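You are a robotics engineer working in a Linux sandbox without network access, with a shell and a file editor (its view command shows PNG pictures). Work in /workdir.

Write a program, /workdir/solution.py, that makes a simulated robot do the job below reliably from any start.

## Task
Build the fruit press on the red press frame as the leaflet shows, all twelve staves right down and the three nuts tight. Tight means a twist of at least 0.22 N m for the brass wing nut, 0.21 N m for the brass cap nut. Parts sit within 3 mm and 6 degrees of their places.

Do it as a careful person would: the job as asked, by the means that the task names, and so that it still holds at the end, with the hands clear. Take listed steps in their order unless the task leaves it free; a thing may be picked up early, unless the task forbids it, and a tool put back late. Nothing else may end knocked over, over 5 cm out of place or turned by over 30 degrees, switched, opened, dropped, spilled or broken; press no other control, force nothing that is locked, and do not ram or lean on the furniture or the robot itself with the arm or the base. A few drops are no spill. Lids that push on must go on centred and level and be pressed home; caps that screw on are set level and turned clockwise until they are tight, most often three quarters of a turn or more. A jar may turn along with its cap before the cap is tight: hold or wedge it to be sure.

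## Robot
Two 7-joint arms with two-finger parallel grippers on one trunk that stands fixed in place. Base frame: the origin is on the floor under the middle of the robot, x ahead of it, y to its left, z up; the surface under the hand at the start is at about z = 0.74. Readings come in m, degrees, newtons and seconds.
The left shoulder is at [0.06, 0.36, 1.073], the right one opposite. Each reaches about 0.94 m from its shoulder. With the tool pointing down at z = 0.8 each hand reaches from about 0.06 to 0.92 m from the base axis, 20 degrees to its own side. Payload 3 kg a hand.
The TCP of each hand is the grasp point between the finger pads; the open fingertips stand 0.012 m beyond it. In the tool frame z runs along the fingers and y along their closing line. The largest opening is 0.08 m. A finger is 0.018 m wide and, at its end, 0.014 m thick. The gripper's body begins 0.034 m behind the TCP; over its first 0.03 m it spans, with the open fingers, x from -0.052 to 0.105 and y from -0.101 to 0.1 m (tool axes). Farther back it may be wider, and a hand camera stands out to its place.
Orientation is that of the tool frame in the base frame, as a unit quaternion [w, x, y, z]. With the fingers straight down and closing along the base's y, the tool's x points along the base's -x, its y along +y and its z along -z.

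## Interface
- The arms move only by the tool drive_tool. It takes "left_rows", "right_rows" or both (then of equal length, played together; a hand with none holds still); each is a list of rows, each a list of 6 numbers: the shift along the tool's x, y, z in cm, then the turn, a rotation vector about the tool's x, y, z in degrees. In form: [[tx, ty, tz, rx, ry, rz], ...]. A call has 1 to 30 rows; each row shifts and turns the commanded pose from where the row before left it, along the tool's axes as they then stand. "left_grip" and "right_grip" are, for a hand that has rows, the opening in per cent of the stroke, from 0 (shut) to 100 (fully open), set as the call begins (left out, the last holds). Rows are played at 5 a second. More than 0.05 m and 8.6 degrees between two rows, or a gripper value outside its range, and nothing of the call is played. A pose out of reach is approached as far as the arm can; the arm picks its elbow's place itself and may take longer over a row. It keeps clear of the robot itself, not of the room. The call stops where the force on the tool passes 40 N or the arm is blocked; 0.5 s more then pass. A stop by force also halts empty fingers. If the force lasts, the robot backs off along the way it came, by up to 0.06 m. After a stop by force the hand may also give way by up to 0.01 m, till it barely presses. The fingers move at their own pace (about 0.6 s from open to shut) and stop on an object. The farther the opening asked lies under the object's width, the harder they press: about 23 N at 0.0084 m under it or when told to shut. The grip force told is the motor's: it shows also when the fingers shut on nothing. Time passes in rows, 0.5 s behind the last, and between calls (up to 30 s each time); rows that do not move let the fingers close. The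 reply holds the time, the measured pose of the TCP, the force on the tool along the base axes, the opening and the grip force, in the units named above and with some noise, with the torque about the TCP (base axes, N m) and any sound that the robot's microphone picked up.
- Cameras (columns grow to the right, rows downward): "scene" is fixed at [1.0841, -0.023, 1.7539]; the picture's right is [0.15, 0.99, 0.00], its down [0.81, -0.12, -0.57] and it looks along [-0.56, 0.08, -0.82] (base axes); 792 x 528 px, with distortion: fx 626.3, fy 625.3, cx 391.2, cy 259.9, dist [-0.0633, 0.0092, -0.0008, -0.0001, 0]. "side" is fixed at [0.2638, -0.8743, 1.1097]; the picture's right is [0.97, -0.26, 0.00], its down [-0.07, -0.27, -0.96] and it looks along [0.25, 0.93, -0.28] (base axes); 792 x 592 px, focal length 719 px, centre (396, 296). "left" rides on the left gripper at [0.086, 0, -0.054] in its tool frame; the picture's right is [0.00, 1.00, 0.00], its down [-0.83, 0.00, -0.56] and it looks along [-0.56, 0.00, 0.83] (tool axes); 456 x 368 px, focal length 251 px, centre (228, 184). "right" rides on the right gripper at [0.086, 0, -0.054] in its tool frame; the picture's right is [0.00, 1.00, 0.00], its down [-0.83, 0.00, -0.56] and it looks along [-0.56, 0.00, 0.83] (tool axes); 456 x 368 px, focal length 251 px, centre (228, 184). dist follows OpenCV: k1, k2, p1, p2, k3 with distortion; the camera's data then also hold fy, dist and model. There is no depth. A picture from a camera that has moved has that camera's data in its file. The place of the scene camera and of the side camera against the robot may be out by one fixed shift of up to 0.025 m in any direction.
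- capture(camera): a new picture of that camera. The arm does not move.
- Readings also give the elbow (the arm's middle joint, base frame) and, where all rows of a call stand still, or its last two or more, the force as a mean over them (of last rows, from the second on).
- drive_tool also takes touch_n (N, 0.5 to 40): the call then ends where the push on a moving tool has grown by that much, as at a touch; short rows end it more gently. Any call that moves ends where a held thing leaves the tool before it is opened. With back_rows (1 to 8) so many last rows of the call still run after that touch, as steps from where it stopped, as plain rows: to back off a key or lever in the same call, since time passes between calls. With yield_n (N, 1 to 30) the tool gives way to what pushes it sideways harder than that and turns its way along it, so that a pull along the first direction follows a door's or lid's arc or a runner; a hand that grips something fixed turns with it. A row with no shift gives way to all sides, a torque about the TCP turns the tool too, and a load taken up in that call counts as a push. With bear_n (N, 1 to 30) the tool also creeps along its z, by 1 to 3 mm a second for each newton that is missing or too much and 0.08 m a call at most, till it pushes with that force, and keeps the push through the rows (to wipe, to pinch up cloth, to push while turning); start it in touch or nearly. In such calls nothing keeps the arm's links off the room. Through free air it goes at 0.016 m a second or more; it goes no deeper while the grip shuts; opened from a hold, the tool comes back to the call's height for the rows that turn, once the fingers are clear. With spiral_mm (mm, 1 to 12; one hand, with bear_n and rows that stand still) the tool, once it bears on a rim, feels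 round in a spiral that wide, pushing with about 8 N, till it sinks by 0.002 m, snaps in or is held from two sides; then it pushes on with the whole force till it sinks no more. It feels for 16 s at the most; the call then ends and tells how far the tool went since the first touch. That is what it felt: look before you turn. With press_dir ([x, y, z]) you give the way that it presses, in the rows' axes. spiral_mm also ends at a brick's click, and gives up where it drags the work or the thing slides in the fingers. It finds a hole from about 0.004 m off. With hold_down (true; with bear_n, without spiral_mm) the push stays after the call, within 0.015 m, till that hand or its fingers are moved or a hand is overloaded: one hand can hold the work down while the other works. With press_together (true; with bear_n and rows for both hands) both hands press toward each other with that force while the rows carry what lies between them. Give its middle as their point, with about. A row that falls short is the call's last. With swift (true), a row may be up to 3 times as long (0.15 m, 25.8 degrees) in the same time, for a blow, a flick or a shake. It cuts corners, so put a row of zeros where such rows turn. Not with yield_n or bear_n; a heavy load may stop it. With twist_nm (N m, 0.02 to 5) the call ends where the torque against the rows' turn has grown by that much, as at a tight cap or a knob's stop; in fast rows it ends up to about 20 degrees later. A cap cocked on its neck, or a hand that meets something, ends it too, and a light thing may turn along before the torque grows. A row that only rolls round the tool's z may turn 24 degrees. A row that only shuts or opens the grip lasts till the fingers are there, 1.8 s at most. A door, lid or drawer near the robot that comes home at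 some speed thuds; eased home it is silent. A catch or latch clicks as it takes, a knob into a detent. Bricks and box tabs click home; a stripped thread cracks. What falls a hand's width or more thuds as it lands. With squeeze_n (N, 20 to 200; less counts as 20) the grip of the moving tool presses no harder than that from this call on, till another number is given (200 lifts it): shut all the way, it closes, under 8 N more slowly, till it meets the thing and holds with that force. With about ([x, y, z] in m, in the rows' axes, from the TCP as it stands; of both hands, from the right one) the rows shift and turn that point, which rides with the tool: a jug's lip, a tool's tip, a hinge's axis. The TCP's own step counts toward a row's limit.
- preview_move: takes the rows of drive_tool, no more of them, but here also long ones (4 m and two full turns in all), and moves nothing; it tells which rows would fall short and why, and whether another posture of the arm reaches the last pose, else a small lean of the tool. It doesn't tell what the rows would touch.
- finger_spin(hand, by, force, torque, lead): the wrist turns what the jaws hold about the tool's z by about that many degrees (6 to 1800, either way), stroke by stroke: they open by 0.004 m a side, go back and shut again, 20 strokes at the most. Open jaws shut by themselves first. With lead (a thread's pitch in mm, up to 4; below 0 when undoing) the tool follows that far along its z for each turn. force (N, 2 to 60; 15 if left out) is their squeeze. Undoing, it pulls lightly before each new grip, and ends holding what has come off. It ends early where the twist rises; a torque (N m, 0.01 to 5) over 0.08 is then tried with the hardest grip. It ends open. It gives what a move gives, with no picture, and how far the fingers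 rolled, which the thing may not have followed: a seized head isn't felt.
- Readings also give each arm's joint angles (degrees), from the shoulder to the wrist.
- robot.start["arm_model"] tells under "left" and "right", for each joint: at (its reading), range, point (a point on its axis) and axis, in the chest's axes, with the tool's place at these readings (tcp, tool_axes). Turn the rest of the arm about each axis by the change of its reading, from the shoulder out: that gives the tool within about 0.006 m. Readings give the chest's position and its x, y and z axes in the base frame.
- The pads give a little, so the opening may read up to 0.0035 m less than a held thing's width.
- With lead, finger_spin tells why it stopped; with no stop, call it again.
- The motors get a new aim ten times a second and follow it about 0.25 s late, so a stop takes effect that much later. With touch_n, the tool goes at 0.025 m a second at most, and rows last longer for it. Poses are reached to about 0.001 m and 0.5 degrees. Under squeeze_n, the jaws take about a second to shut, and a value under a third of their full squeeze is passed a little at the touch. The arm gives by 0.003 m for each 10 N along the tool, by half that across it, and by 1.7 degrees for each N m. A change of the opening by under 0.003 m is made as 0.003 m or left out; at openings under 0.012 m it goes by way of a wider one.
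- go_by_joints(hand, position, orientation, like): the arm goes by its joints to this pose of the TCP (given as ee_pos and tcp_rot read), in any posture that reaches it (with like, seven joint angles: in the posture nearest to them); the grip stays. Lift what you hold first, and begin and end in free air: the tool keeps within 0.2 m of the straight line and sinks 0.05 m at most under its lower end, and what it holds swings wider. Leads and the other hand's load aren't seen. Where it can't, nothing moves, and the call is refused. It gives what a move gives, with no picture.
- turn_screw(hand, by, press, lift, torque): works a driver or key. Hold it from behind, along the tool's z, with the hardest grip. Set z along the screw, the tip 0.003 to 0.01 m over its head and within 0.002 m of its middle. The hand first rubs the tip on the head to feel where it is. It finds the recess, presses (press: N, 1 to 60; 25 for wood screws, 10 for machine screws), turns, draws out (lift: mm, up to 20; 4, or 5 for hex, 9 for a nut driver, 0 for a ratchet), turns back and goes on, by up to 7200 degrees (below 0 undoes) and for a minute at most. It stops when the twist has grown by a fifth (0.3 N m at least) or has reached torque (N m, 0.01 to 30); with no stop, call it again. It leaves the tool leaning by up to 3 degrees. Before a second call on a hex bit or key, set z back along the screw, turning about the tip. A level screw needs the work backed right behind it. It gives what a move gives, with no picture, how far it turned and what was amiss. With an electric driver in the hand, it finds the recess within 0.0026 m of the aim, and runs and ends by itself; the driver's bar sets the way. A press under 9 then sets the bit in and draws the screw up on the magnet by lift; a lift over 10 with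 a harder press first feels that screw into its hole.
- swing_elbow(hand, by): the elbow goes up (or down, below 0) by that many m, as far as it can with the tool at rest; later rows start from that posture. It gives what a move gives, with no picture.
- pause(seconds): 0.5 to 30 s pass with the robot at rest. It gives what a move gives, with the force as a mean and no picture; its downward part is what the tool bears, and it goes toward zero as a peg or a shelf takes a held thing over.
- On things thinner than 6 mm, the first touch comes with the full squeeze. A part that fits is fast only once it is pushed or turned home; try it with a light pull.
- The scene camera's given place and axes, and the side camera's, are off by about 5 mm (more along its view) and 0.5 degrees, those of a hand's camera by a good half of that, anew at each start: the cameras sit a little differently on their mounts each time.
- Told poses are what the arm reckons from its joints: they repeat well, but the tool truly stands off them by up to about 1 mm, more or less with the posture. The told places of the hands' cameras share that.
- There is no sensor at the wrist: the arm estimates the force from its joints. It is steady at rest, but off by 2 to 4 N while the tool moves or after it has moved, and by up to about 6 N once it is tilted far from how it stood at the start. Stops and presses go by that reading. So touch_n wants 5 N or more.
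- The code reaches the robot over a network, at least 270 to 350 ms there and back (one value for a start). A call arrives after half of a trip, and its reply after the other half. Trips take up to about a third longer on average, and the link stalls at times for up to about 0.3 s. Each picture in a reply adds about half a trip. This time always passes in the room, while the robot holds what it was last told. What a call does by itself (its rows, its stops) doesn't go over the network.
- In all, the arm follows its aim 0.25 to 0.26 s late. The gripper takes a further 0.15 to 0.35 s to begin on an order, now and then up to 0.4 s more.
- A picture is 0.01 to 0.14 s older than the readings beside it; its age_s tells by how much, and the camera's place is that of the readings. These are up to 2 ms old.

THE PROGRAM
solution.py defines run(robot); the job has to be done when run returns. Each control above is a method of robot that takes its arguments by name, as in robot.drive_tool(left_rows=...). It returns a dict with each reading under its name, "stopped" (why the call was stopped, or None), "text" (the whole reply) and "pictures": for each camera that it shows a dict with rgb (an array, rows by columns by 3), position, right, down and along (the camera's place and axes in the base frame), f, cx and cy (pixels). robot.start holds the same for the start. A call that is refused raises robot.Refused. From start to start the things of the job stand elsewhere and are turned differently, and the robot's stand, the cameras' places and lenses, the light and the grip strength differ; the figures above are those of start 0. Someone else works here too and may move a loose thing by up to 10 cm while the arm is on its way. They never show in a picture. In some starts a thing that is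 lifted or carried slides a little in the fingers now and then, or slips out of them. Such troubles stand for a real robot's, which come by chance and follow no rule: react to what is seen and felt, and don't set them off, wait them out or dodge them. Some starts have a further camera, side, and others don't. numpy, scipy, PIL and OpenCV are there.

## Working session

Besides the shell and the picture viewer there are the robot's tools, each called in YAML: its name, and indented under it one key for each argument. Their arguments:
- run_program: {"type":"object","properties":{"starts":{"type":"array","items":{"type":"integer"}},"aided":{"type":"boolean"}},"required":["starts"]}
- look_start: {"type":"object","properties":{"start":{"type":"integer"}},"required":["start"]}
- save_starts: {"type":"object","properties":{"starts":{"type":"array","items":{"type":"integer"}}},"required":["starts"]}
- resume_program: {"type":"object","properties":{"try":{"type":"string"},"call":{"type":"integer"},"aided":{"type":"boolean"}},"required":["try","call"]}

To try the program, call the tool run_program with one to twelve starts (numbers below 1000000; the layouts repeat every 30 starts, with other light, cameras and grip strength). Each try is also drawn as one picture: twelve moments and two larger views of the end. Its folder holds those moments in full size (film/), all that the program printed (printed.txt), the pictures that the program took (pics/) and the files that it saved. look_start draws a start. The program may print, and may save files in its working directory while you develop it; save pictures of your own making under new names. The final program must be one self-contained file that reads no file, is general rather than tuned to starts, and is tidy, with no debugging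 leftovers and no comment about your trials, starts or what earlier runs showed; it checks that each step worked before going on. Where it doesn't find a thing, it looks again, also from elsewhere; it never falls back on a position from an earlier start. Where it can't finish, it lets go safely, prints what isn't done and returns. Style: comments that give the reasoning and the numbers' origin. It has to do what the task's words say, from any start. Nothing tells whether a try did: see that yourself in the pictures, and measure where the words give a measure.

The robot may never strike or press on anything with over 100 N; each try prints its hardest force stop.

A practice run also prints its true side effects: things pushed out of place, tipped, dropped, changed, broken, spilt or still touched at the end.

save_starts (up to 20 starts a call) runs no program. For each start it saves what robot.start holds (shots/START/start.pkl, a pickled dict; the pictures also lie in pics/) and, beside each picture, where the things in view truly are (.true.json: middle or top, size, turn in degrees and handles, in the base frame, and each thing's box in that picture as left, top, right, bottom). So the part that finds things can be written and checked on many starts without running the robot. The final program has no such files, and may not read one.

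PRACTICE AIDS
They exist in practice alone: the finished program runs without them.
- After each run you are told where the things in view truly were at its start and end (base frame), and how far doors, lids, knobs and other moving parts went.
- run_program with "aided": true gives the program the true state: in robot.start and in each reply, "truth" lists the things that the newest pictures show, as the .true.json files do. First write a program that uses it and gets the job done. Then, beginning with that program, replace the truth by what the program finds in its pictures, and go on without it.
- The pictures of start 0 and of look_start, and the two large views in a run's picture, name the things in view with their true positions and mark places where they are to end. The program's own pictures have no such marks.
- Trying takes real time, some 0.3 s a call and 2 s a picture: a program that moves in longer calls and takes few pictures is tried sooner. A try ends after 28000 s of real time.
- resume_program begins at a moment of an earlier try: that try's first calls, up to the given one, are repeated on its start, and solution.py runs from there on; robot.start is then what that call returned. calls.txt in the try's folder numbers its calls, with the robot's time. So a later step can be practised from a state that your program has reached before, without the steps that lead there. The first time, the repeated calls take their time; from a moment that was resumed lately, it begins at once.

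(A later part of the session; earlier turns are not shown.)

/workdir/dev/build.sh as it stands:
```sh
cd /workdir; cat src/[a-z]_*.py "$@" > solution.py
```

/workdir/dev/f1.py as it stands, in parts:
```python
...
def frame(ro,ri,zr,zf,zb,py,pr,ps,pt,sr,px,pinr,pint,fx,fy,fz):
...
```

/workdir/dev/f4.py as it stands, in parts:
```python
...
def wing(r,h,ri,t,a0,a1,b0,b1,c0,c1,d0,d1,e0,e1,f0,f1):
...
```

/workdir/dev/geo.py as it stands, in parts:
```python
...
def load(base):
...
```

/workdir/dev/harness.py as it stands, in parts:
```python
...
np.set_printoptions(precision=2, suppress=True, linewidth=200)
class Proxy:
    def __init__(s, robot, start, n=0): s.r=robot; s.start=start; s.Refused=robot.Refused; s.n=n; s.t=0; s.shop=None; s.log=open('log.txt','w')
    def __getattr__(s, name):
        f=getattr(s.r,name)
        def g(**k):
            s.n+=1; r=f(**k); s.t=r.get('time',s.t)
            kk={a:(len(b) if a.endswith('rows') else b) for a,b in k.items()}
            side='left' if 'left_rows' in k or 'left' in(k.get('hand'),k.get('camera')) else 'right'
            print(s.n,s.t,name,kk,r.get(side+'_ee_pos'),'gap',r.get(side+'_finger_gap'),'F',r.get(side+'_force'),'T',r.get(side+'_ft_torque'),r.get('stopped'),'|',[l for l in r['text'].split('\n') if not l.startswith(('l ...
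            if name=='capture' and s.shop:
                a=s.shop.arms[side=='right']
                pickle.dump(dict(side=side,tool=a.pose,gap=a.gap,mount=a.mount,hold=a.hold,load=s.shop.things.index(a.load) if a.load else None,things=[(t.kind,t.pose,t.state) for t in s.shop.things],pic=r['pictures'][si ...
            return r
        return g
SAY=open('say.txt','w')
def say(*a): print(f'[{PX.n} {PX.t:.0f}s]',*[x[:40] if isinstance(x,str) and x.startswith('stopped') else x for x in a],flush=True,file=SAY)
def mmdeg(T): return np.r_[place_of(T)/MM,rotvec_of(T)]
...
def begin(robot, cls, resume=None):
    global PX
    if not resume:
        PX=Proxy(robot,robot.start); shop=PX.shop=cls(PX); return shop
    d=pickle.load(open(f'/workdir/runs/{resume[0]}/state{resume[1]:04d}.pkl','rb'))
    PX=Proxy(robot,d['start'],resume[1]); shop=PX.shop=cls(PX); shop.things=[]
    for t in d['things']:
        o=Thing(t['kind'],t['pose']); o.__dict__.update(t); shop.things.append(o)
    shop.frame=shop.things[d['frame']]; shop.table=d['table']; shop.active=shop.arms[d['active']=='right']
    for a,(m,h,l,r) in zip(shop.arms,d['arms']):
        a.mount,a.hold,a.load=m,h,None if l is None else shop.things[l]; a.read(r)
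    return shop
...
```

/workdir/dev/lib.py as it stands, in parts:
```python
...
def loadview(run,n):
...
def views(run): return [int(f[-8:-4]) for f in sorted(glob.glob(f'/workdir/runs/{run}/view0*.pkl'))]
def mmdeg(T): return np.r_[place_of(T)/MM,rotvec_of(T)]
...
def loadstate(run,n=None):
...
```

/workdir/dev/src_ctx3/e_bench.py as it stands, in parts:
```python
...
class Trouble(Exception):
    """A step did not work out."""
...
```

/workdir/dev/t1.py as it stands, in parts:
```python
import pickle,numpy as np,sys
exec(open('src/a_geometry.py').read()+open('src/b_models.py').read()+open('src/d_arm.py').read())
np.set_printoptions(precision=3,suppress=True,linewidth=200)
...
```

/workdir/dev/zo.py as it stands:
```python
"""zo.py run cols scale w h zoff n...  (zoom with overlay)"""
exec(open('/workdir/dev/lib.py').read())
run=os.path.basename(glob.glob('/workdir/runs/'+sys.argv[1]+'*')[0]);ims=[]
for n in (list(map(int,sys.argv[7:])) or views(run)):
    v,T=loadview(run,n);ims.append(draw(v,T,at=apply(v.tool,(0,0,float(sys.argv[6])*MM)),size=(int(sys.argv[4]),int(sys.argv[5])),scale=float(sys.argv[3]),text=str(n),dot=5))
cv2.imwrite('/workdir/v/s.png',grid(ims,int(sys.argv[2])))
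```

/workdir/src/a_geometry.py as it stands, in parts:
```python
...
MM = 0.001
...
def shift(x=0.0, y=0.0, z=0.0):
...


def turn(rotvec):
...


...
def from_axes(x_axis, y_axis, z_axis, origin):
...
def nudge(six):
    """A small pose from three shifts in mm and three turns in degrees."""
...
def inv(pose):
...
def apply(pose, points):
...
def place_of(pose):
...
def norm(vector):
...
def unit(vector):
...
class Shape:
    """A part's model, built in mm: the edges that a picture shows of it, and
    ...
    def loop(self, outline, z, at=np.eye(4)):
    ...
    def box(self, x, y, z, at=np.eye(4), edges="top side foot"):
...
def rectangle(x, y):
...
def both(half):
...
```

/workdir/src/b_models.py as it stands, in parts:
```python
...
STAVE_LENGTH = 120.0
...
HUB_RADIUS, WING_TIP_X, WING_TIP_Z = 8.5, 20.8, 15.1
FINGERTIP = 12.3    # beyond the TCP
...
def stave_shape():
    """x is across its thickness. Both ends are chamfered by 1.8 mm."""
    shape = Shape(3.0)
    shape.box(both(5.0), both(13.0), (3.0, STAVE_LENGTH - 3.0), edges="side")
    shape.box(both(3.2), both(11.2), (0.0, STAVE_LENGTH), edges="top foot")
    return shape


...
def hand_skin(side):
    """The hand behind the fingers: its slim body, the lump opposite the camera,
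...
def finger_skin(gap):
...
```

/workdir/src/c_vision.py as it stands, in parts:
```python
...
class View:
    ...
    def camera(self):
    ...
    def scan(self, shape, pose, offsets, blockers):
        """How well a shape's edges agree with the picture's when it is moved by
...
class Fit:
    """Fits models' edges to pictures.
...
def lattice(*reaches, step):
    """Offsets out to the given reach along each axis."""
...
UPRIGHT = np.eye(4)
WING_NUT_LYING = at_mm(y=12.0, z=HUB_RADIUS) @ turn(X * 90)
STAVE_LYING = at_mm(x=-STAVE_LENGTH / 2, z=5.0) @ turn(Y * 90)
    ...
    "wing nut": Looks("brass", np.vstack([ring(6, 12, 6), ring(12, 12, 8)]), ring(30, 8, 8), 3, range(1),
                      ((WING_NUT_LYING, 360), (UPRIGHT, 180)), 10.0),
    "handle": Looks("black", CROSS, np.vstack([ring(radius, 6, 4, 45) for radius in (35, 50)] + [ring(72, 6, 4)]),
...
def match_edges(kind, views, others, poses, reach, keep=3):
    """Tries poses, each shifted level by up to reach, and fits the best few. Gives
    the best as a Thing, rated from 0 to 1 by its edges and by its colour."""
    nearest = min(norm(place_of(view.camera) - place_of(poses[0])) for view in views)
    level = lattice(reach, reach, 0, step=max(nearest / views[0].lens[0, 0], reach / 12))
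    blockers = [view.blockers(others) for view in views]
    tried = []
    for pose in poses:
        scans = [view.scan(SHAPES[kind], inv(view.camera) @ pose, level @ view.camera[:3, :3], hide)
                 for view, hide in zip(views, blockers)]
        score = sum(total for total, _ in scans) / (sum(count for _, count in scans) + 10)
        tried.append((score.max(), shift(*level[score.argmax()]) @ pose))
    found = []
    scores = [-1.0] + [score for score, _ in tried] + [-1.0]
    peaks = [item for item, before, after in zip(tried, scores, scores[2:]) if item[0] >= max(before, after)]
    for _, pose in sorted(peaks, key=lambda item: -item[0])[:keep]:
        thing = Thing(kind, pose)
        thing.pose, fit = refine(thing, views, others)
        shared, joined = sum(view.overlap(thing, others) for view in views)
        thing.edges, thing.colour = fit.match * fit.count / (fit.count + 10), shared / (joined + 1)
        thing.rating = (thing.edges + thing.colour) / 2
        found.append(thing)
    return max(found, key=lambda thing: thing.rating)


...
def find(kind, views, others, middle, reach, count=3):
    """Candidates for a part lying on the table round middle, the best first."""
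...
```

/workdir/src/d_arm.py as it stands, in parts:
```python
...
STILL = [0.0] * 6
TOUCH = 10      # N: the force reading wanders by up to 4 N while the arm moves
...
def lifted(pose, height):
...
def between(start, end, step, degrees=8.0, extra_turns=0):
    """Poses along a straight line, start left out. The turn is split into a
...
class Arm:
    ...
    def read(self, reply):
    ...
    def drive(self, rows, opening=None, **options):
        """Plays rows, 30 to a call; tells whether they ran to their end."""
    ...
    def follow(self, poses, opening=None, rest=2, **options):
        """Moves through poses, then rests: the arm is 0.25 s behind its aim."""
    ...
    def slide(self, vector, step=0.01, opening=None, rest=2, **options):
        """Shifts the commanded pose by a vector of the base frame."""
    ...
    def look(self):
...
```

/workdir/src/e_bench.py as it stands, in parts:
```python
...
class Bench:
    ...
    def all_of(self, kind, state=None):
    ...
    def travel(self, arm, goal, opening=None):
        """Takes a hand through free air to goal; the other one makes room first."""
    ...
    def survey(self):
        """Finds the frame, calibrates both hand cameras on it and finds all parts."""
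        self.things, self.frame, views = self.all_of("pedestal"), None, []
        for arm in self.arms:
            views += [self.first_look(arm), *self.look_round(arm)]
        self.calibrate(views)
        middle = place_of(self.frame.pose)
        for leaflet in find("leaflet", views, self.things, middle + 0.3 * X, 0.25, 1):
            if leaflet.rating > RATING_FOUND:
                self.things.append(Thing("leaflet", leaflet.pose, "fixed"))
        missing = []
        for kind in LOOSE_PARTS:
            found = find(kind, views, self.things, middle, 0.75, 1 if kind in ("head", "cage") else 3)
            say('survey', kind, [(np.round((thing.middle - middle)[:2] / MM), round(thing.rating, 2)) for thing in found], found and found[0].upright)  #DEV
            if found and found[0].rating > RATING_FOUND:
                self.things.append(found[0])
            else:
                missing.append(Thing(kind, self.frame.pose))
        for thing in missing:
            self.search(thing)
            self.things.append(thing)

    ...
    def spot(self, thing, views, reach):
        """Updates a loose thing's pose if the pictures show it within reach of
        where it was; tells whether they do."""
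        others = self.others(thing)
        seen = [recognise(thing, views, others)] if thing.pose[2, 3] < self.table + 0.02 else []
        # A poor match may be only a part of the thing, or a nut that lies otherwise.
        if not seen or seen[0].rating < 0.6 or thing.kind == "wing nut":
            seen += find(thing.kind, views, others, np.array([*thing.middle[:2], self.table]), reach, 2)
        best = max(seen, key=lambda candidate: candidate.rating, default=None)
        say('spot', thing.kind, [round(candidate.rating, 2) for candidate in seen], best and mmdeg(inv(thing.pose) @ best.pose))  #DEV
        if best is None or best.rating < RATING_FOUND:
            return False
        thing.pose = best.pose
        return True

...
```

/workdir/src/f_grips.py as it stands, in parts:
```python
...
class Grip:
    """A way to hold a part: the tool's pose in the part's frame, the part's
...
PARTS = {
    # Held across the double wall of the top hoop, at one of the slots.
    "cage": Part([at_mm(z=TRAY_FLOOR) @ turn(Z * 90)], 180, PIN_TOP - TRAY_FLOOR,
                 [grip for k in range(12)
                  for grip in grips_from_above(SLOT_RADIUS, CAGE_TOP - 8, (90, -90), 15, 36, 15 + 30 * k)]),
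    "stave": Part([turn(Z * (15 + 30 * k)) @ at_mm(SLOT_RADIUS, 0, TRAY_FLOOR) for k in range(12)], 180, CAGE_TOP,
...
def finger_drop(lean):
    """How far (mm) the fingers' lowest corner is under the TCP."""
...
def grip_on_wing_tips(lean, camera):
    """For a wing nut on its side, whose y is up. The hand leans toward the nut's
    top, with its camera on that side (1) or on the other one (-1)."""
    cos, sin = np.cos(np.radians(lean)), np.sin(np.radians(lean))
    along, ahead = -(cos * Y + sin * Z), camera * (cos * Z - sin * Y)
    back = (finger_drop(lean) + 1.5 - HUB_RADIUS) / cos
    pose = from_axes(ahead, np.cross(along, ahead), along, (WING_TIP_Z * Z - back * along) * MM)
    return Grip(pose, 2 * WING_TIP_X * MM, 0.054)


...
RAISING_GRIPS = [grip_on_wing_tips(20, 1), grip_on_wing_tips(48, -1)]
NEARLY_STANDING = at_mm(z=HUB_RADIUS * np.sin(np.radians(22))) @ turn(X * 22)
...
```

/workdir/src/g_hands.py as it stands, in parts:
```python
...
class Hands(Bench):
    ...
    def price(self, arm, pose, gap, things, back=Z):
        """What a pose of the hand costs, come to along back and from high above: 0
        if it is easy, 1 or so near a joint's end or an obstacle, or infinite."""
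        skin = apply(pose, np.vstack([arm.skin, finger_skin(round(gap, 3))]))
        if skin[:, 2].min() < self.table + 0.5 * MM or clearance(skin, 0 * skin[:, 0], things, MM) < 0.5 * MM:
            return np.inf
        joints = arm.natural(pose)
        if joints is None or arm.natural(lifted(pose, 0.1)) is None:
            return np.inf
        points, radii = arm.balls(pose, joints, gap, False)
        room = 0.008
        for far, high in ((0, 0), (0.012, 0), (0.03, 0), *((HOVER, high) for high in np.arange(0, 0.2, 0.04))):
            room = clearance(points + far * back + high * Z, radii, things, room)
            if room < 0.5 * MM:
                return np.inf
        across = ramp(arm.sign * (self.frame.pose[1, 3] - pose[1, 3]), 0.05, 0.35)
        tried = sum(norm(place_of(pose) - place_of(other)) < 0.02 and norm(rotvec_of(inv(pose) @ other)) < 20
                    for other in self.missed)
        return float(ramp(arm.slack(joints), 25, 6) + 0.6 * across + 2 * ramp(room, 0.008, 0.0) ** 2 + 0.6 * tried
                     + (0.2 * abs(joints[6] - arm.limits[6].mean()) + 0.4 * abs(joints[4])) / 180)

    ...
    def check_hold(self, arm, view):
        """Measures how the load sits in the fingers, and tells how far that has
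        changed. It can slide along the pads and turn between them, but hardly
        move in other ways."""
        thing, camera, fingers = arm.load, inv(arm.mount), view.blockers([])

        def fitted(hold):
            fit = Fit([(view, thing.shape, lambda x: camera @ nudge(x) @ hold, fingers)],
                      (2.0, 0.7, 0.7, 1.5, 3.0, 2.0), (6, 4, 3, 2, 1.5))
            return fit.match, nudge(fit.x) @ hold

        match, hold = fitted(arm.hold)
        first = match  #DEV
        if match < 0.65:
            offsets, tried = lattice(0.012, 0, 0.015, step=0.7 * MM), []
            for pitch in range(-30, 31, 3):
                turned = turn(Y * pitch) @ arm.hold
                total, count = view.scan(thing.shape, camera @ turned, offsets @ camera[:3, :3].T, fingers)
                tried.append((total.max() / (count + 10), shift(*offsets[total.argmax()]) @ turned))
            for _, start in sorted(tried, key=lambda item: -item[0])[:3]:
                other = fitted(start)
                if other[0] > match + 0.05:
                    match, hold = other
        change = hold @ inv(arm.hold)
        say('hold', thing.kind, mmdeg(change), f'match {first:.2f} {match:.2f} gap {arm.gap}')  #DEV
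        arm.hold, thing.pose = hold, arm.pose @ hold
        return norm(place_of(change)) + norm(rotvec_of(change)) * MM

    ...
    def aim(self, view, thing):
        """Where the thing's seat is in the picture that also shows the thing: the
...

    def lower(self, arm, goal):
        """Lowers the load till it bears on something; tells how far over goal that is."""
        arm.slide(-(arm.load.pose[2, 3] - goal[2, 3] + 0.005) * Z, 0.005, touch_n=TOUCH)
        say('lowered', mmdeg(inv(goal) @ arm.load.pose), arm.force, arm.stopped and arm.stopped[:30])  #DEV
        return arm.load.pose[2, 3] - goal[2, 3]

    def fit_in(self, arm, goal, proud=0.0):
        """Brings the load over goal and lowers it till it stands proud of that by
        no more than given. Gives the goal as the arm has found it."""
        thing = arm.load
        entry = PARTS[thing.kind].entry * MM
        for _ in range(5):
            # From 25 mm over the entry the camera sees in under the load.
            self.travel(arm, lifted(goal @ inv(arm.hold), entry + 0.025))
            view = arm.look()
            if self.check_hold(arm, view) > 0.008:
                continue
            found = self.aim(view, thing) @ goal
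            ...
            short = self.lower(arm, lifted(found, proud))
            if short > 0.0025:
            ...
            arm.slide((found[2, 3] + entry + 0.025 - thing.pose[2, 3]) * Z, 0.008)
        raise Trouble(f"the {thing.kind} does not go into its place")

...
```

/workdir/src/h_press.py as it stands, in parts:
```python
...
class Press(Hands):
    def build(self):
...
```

View /workdir/v/s.png

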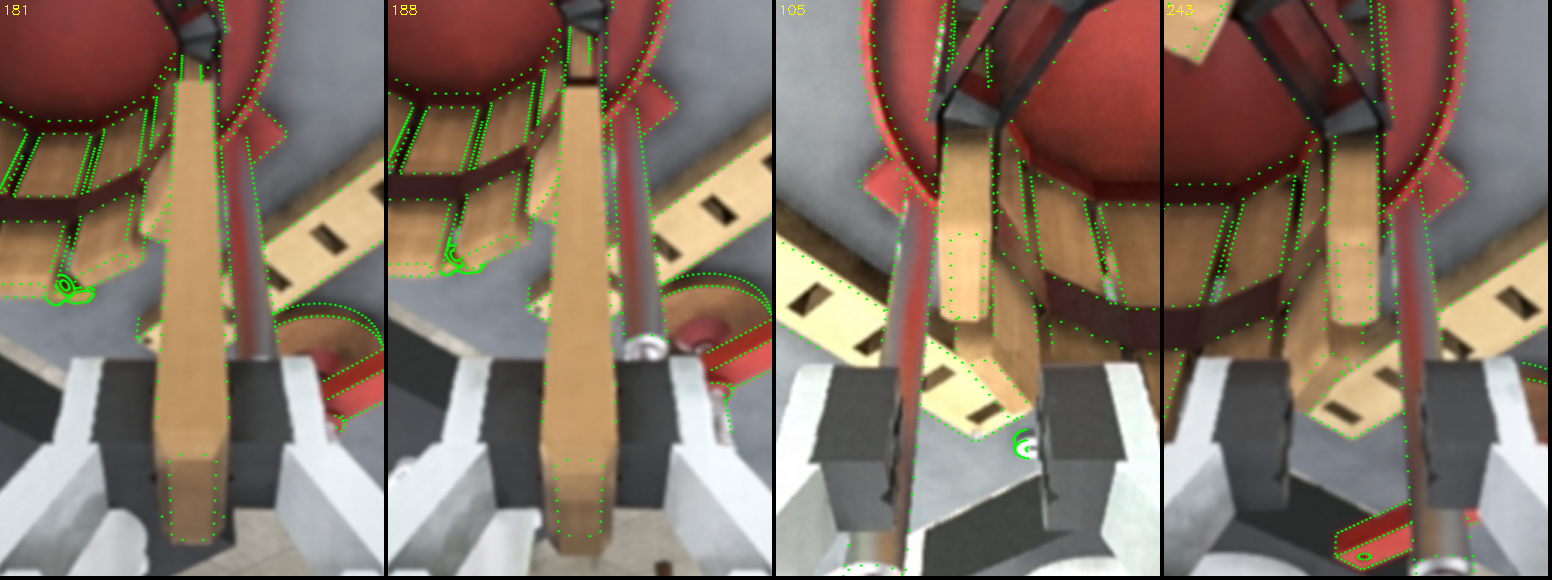

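```bash
cd /workdir; grep "stopped" runs/021_start100/log.txt | grep -v "changed by as much" | cut -c1-420; python - <<'E'
p='src/b_models.py';s=open(p).read()
s=s.replace('''    """x is across its thickness. Both ends are chamfered by 1.8 mm."""
    shape = Shape(3.0)
    shape.box(both(5.0), both(13.0), (3.0, STAVE_LENGTH - 3.0), edges="side")
''','''    """x is across its thickness. Both ends are chamfered by 1.8 mm. Only they show
    how it has slid along its length, so their edges get the more points."""
    shape = Shape(6.0)
    shape.box(both(5.0), both(13.0), (3.0, STAVE_LENGTH - 3.0), edges="side")
    shape.step = 1.2
    for z in (3.0, STAVE_LENGTH - 3.0):
        shape.loop(rectangle(both(5.0), both(13.0)), z)
''')
open(p,'w').write(s)
p='src/c_vision.py';s=open(p).read()
s=s.replace('''((WING_NUT_LYING, 360), (UPRIGHT, 180)), 10.0),''','''(*((WING_NUT_LYING @ turn(Z * roll), 360) for roll in (0, -17, 17)), (UPRIGHT, 180)), 10.0),''')
s=s.replace('''WING_NUT_LYING = at_mm''','''# On its side a wing nut rests on its hub, and can roll 17 degrees onto either wing.
WING_NUT_LYING = at_mm''')
open(p,'w').write(s)
p='src/f_grips.py';s=open(p).read()
s=s.replace('''    top, with its camera on that side (1) or on the other one (-1)."""
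    cos, sin = np.cos(np.radians(lean)), np.sin(np.radians(lean))
    along, ahead = -(cos * Y + sin * Z), camera * (cos * Z - sin * Y)
    back = (finger_drop(lean) + 1.5 - HUB_RADIUS) / cos
    pose = from_axes(ahead, np.cross(along, ahead), along, (WING_TIP_Z * Z - back * along) * MM)
    return Grip(pose, 2 * WING_TIP_X * MM, 0.054)
''','''    top, with its camera on that side (1) or on the other one (-1). The fingers'
    lowest corner all but touches the table, and the tips come as far inside both
    of its edges as that allows."""
    cos, sin = np.cos(np.radians(lean)), np.sin(np.radians(lean))
    along, under = -(cos * Y + sin * Z), cos * Z - sin * Y
    inside = (HUB_RADIUS - 0.3) / (cos + sin)
    place = WING_TIP_Z * Z - (FINGERTIP - inside) * along - (9 - inside) * under
    return Grip(from_axes(camera * under, np.cross(along, camera * under), along, place * MM), 0.0412, 0.054)
''')
open(p,'w').write(s)
p='src/g_hands.py';s=open(p).read()
s=s.replace("skin[:, 2].min() < self.table + 0.5 * MM or","skin[:, 2].min() < self.table - MM or")
a=s.index("        def fitted(hold):");b=s.index("        change = hold @ inv(arm.hold)")
s=s[:a]+'''        def fitted(hold):
            fit = Fit([(view, thing.shape, lambda x: camera @ nudge(x) @ hold, fingers)],
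                      (2.0, 0.7, 1.0, 1.5, 3.0, 2.0), (4, 3, 2, 1.5))
            return fit.match, nudge(fit.x) @ hold

        match, hold = fitted(arm.hold)
        first = match  #DEV
        offsets, tried = lattice(0.012, 0, 0.015, step=0.7 * MM), []
        for pitch in sorted({*range(-30, 31, 3), *range(-9, 10)}):
            turned = turn(Y * pitch) @ hold
            total, count = view.scan(thing.shape, camera @ turned, offsets @ camera[:3, :3].T, fingers)
            tried.append((total.max() / (count + 10), shift(*offsets[total.argmax()]) @ turned))
        slid = max((fitted(start) for _, start in sorted(tried, key=lambda item: -item[0])[:4]), key=lambda item: item[0])
        if slid[0] > match + 0.05:
            match, hold = slid
'''+s[b:]
s=s.replace('''        """Lowers the load till it bears on something; tells how far over goal that is."""
        arm.slide(-(arm.load.pose[2, 3] - goal[2, 3] + 0.005) * Z, 0.005, touch_n=TOUCH)
''','''        """Lowers the load till it bears on something; tells how far over goal that is.
        The arm gives by up to 5 mm before it feels the touch."""
        arm.slide(-(arm.load.pose[2, 3] - goal[2, 3] + 0.012) * Z, 0.005, touch_n=TOUCH)
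''')
a=s.index("        for _ in range(5):\n            # From 25 mm");b=s.index("        raise Trouble(f\"the {thing.kind} does not go into its place\")")
s=s[:a]+'''        # From 25 mm over the entry the camera sees in under the load. A stave waits
        # 15 mm further out, where its foot shows against the tray, not against wood.
        aside = 0.015 * unit((place_of(goal) - place_of(self.frame.pose))[:2]) if thing.kind == "stave" else (0, 0)
        for tries in range(5):
            self.travel(arm, shift(*aside, entry + 0.025) @ goal @ inv(arm.hold))
            view = arm.look()
            if self.check_hold(arm, view) > 0.008:
                continue
            found = self.aim(view, thing) @ goal
            tool = found @ inv(arm.hold)
            arm.follow(between(arm.pose, lifted(tool, entry + 0.02), 0.008, 2.0)
                       + between(lifted(tool, entry + 0.02), lifted(tool, entry + 0.005), 0.008))
            short = self.lower(arm, lifted(found, proud))
            if short > 0.0025 and tries:
                arm.drive([STILL] * 3, bear_n=8, spiral_mm=3)
                say('spiral', mmdeg(inv(found) @ thing.pose), arm.stopped)  #DEV
                short = self.lower(arm, lifted(found, proud))
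            # It may seem too deep if it has been pushed up between the fingers.
            if -0.008 < short < 0.0025:
                return found
            arm.slide((found[2, 3] + entry + 0.025 - thing.pose[2, 3]) * Z, 0.008)
'''+s[b:]
open(p,'w').write(s)
p='src/e_bench.py';s=open(p).read()
s=s.replace("round(candidate.rating, 2)","round(float(candidate.rating), 2)").replace("round(thing.rating, 2)","round(float(thing.rating), 2)")
open(p,'w').write(s)
p='src/c_vision.py';s=open(p).read()
s=s.replace('''        thing.rating = (thing.edges + thing.colour) / 2
''','''        thing.rating = (thing.edges + thing.colour) / 2
        if kind == "wing nut" and not thing.upright:    # the grips allow for its roll
            thing.pose = thing.pose @ turn(Z * -np.degrees(np.arctan2(*thing.pose[2, :2])))
''')
open(p,'w').write(s)
E
cat > dev/t13.py <<'E'
exec(open('/workdir/dev/lib.py').read())
run='021_start100';s=loadstate('021',None)
def say(*a): print(*[x for x in a],end=' | ')
for n in views(run):
    v,T=loadview(run,n)
    if v.arm.load:
        s.things=T;s.frame=T[2];t0=time.time();print(n,end=' ');s.check_hold(v.arm,v);print(f'{time.time()-t0:.1f}s')
for n in (51,64,77,91,105,119,132,145,158,172,243,257):
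    v,T=loadview(run,n);t=min([t for t in T if t.kind=='stave'],key=lambda t:norm(t.middle-place_of(v.tool)+.1*Z))
    c=[T[2].pose@q@turn(Z*y) for q in PARTS['stave'].seats for y in(0,180)];g=min(c,key=lambda q:np.abs(q-t.pose).sum())
    e=match_edges('stave',[v],[o for o in T if o is not t],[g],.004,2);print(mmdeg(inv(g)@e.pose)[:3].round(1),round(e.edges,2),end=';')
for n in (300,383,411):
    v,T=loadview(run,n);t=min([t for t in T if t.kind=='wing nut'],key=lambda t:norm(t.middle-place_of(v.tool)));s.things=T;t0=time.time();s.spot(t,[v],.15);print(time.time()-t0,t.pose[2])
for g in RAISING_GRIPS: print(apply(inv(g.pose),[0,0,WING_TIP_Z*MM])/MM, apply(WING_NUT_LYING@g.pose,finger_skin(.05))[:,2].min()/MM, apply(WING_NUT_LYING@g.pose,hand_skin(1))[:,2].min()/MM,apply(NEARLY_STANDING@g.pose,hand_skin(1))[:,2].min()/MM,apply(NEARLY_STANDING@g.pose,finger_skin(.05))[:,2].min()/MM)
E
python dev/t13.py
```

```text
281 716.0 drive_tool {'left_rows': 8, 'touch_n': 10} [0.4995, -0.1245, 0.954] gap 0.0229 F [1.0, -1.7, 1.4] T [0.3, 0.32, 0.23] stopped in row 7 (left hand): the force on the tool passed its limit at 40 N (the readings are from after the stop); the commanded pose is now the measured one | ['stops so far: 1, the hardest at 40 N']
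32 hold cage [ 0.098 -0.09  -0.01   0.259 -0.271 -0.174] match 0.79 0.79 gap 0.0151 | 0.7s
46 hold stave [-0.996 -0.154  1.564 -0.165  0.457  0.191] match 0.72 0.72 gap 0.0096 | 0.3s
59 hold stave [-0.742 -0.154  1.32  -0.198  0.355  0.319] match 0.78 0.78 gap 0.0096 | 0.3s
72 hold stave [-1.036 -0.1    1.283 -0.33   0.543 -0.145] match 0.77 0.77 gap 0.0096 | 0.2s
86 hold stave [ 0.121 -0.236  0.181  0.03  -0.539  0.549] match 0.71 0.71 gap 0.0096 | 0.3s
100 hold stave [-1.329 -0.246  1.468 -0.626  0.237  0.471] match 0.77 0.77 gap 0.0096 | 0.3s
114 hold stave [-1.325 -0.076  1.092  0.297  0.458 -0.438] match 0.76 0.76 gap 0.0096 | 0.2s
127 hold stave [-0.587 -0.064  0.168  0.104  0.854  0.149] match 0.78 0.78 gap 0.0099 | 0.3s
140 hold stave [-0.427 -0.089  0.318 -0.043  0.655  0.063] match 0.82 0.82 gap 0.0099 | 0.3s
153 hold stave [-0.281 -0.077  0.04  -0.01   0.073  0.092] match 0.69 0.69 gap 0.0099 | 0.3s
167 hold stave [ 0.389 -0.083 -0.353 -0.302  0.271 -0.178] match 0.76 0.76 gap 0.0099 | 0.3s
181 hold stave [ 0.956 -0.076 -1.223 -0.235  0.339 -0.271] match 0.79 0.79 gap 0.0099 | 0.3s
188 hold stave [-0.748 -0.009 -2.386  0.084 -3.135 -0.47 ] match 0.64 0.72 gap 0.0099 | 0.3s
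193 hold stave [-0.349  0.102 -3.666 -0.047 -0.681 -0.351] match 0.62 0.72 gap 0.0099 | 0.3s
198 hold stave [-1.032  0.084 -3.925  0.015  0.169 -0.225] match 0.66 0.71 gap 0.0099 | 0.3s
203 hold stave [-0.889  0.061 -4.018  0.034 -0.186 -0.243] match 0.50 0.69 gap 0.0099 | 0.3s
238 hold stave [ 0.62  -0.093 -0.837 -0.028 -0.211 -0.371] match 0.72 0.72 gap 0.0099 | 0.3s
252 hold stave [-1.087 -0.134  0.564 -0.354  0.777 -0.383] match 0.73 0.73 gap 0.0099 | 0.3s
266 hold head [ 0.54   0.007  0.208 -0.067 -0.436 -0.098] match 0.82 0.82 gap 0.0099 | 0.3s
279 hold collar [-0.869 -0.051  0.989  0.223 -0.126 -0.001] match 0.85 0.85 gap 0.0229 | 0.2s
293 hold collar [-0.27  -0.159  0.463 -0.508 -1.523  0.009] match 0.90 0.90 gap 0.0216 | 0.1s
[0.2 1.7 0.1] 0.71;[-0.1  1.4  0.1] 0.81;[-0.9  1.4 -0.1] 0.74;[0.1 0.4 0. ] 0.77;[ 0.3 -0.4  0. ] 0.72;[-0.6 -0.5  0.1] 0.74;[-0.6 -0.1  0.3] 0.69;[-0.6 -0.3  0.4] 0.78;[-0.2 -0.8  0.1] 0.75;[0.3 1.  0.1] 0.83;[-0.1 -1.5  0.2] 0.68;[ 0.3 -0.1 -0. ] 0.72;spot wing nut [0.83, 0.83] [ 0.344  0.847  0.788  0.017 -0.64  -0.006] | 0.694713830947876 [-0.     1.    -0.     0.749]
spot wing nut [0.5, 0.71] [ 1.609 -0.222  1.41   0.028  2.125 -0.021] | 0.6602554321289062 [-0.     1.    -0.001  0.749]
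spot wing nut [0.73, 0.78] [-1.613 -0.039  0.352 -0.002  2.252  0.015] | 0.7041571140289307 [-0.     1.     0.     0.749]
[2.602 0.    5.902] 0.30000000000000165 11.571507060583617 10.66750161382252 4.281545364987904
[-3.194  0.     6.494] 0.30000000000000165 6.685956248834623 18.82955115890436 7.558044098320756
```

```bash
cd /workdir; python - <<'E'
p='src/g_hands.py';s=open(p).read()
a=s.index("    def lower(self");b=s.index("        say('lowered'")
s=s[:a]+'''    def lower(self, arm, goal):
        """Lowers the load till it bears on something; tells how far over goal that is.
        A stop comes 0.25 s late, so it goes slowly where it may meet something, and it
        aims 10 mm too deep, since the arm gives before it feels the touch."""
        height, entry, rows = (arm.load.pose[2, 3] - goal[2, 3]) / MM, PARTS[arm.load.kind].entry, []
        while height > -10:
            step = 5.0 if 8 < height < entry - 4 else 1.8
            rows.append([*(arm.pose[2, :3] * -step / 10), 0, 0, 0])
            height -= step
        arm.drive(rows + [STILL], touch_n=TOUCH)
'''+s[b:]
open(p,'w').write(s)
p='dev/harness.py';s=open(p).read()
s=s.replace('''    global PX
    if not resume:''','''    global PX
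    resume=resume or (RESUME if robot.start['time']>1 else None)
    if resume:
        class cls(cls):
            def attempt(s,f,*a):
                if f.__name__=='survey' or (a and getattr(a[0],'state','')=='built in') or (f.__name__=='clear_away' and not s.all_of(a[0][-1],'loose')): return
                return super().attempt(f,*a)
            def give_seats(s): pass
    if not resume:''')
s=s.replace("class Proxy:","RESUME=None\nclass Proxy:")
s=s.replace("def say(*a): print(f'[{PX.n} {PX.t:.0f}s]',*[x[:40] if isinstance(x,str) and x.startswith('stopped') else x for x in a],flush=True,file=SAY)",
"def say(*a): print(f'[{PX.n} {PX.t:.0f}s]',*[x[x.find(':')+2:][17:50] if isinstance(x,str) and x.startswith('stopped') else ' '.join(str(np.round(x,1)).split()) if isinstance(x,np.ndarray) else x for x in a],flush=True,file=SAY)")
open(p,'w').write(s)
import re,glob
for p in glob.glob('src/*.py'):
    s=open(p).read();s=re.sub(r"arm.stopped and arm.stopped\[:\d+\]","arm.stopped",s);open(p,'w').write(s)
E
cat > dev/res.sh <<'E'
# res.sh run call [extra.py]: dev build that resumes from a saved state
cd /workdir; r=$(basename $(ls -d runs/$1* | head -1)); echo "RESUME=('$r',$2)" > /tmp/res.py; sh dev/build.sh dev/harness.py /tmp/res.py $3; ls runs/$r/state$(printf %04d $2).pkl
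E
sh dev/res.sh 021 298; (for n in $(seq 1 29); do python dev/dry.py $n; done > /tmp/dry_all.txt 2>&1 &) 
```

```text
runs/021_start100/state0298.pkl
```

resume_program:
  try: "021_start100"
  call: 298

```text
start 100: the program ran to its end; ended at 1807 s after 486 calls; force stops 1, the hardest at 40 N; side effects: none; picture: runs/022_start100/film.png
truly, at the start (base frame, m): black hoop cage middle [0.544, 0.38, 0.784], turned 71.0 degrees; beech stave middle [0.36, 0.215, 0.804], turned -90.0 degrees; beech stave middle [0.406, 0.215, 0.804], turned -90.0 degrees; beech stave middle [0.452, 0.215, 0.804], turned -90.0 degrees; beech stave middle [0.498, 0.215, 0.804], turned -90.0 degrees; beech stave middle [0.544, 0.215, 0.804], turned -90.0 degrees; beech stave middle [0.59, 0.215, 0.804], turned -90.0 degrees; beech stave middle [0.36, -0.215, 0.804], turned -90.0 degrees; beech stave middle [0.406, -0.215, 0.804], turned -90.0 degrees; beech stave middle [0.452, -0.215, 0.804], turned -90.0 degrees; beech stave middle [0.498, -0.215, 0.804], turned -90.0 degrees; beech stave middle [0.544, -0.215, 0.804], turned -90.0 degrees; beech stave middle [0.59, -0.215, 0.804], turned -90.0 degrees; press head middle [0.409, -0.314, 0.812], turned -3.0 degrees; steel collar middle [0.352, 0.077, 0.744], turned 64.0 degrees; steel collar middle [0.29, 0.236, 0.744], turned -179.0 degrees
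truly, at the end (base frame, m): black hoop cage middle [0.5, -0.001, 0.829], turned 90.0 degrees; beech stave middle [0.436, 0.017, 0.845], turned -105.0 degrees; beech stave middle [0.453, 0.046, 0.845], turned -135.0 degrees; beech stave middle [0.483, 0.063, 0.845], turned -165.0 degrees; beech stave middle [0.517, 0.063, 0.845], turned -15.0 degrees; beech stave middle [0.547, 0.046, 0.845], turned -45.0 degrees; beech stave middle [0.564, 0.016, 0.845], turned -75.0 degrees; beech stave middle [0.436, -0.018, 0.845], turned -75.0 degrees; beech stave middle [0.453, -0.047, 0.845], turned -45.0 degrees; beech stave middle [0.483, -0.064, 0.845], turned -15.0 degrees; beech stave middle [0.517, -0.065, 0.845], turned -165.0 degrees; beech stave middle [0.546, -0.048, 0.845], turned -135.0 degrees; beech stave middle [0.564, -0.017, 0.845], turned -105.0 degrees; press head middle [0.499, -0.001, 0.954], turned 90.0 degrees; steel collar middle [0.5, -0.125, 0.944], turned 5.0 degrees; steel collar middle [0.5, 0.124, 0.944], turned 159.0 degrees
the cap nut does not get tight.
the cap nut does not get tight.
the cap nut does not get tight.
the cap nut does not get tight.
the cap nut does not get tight.
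Not done: cap nut
```

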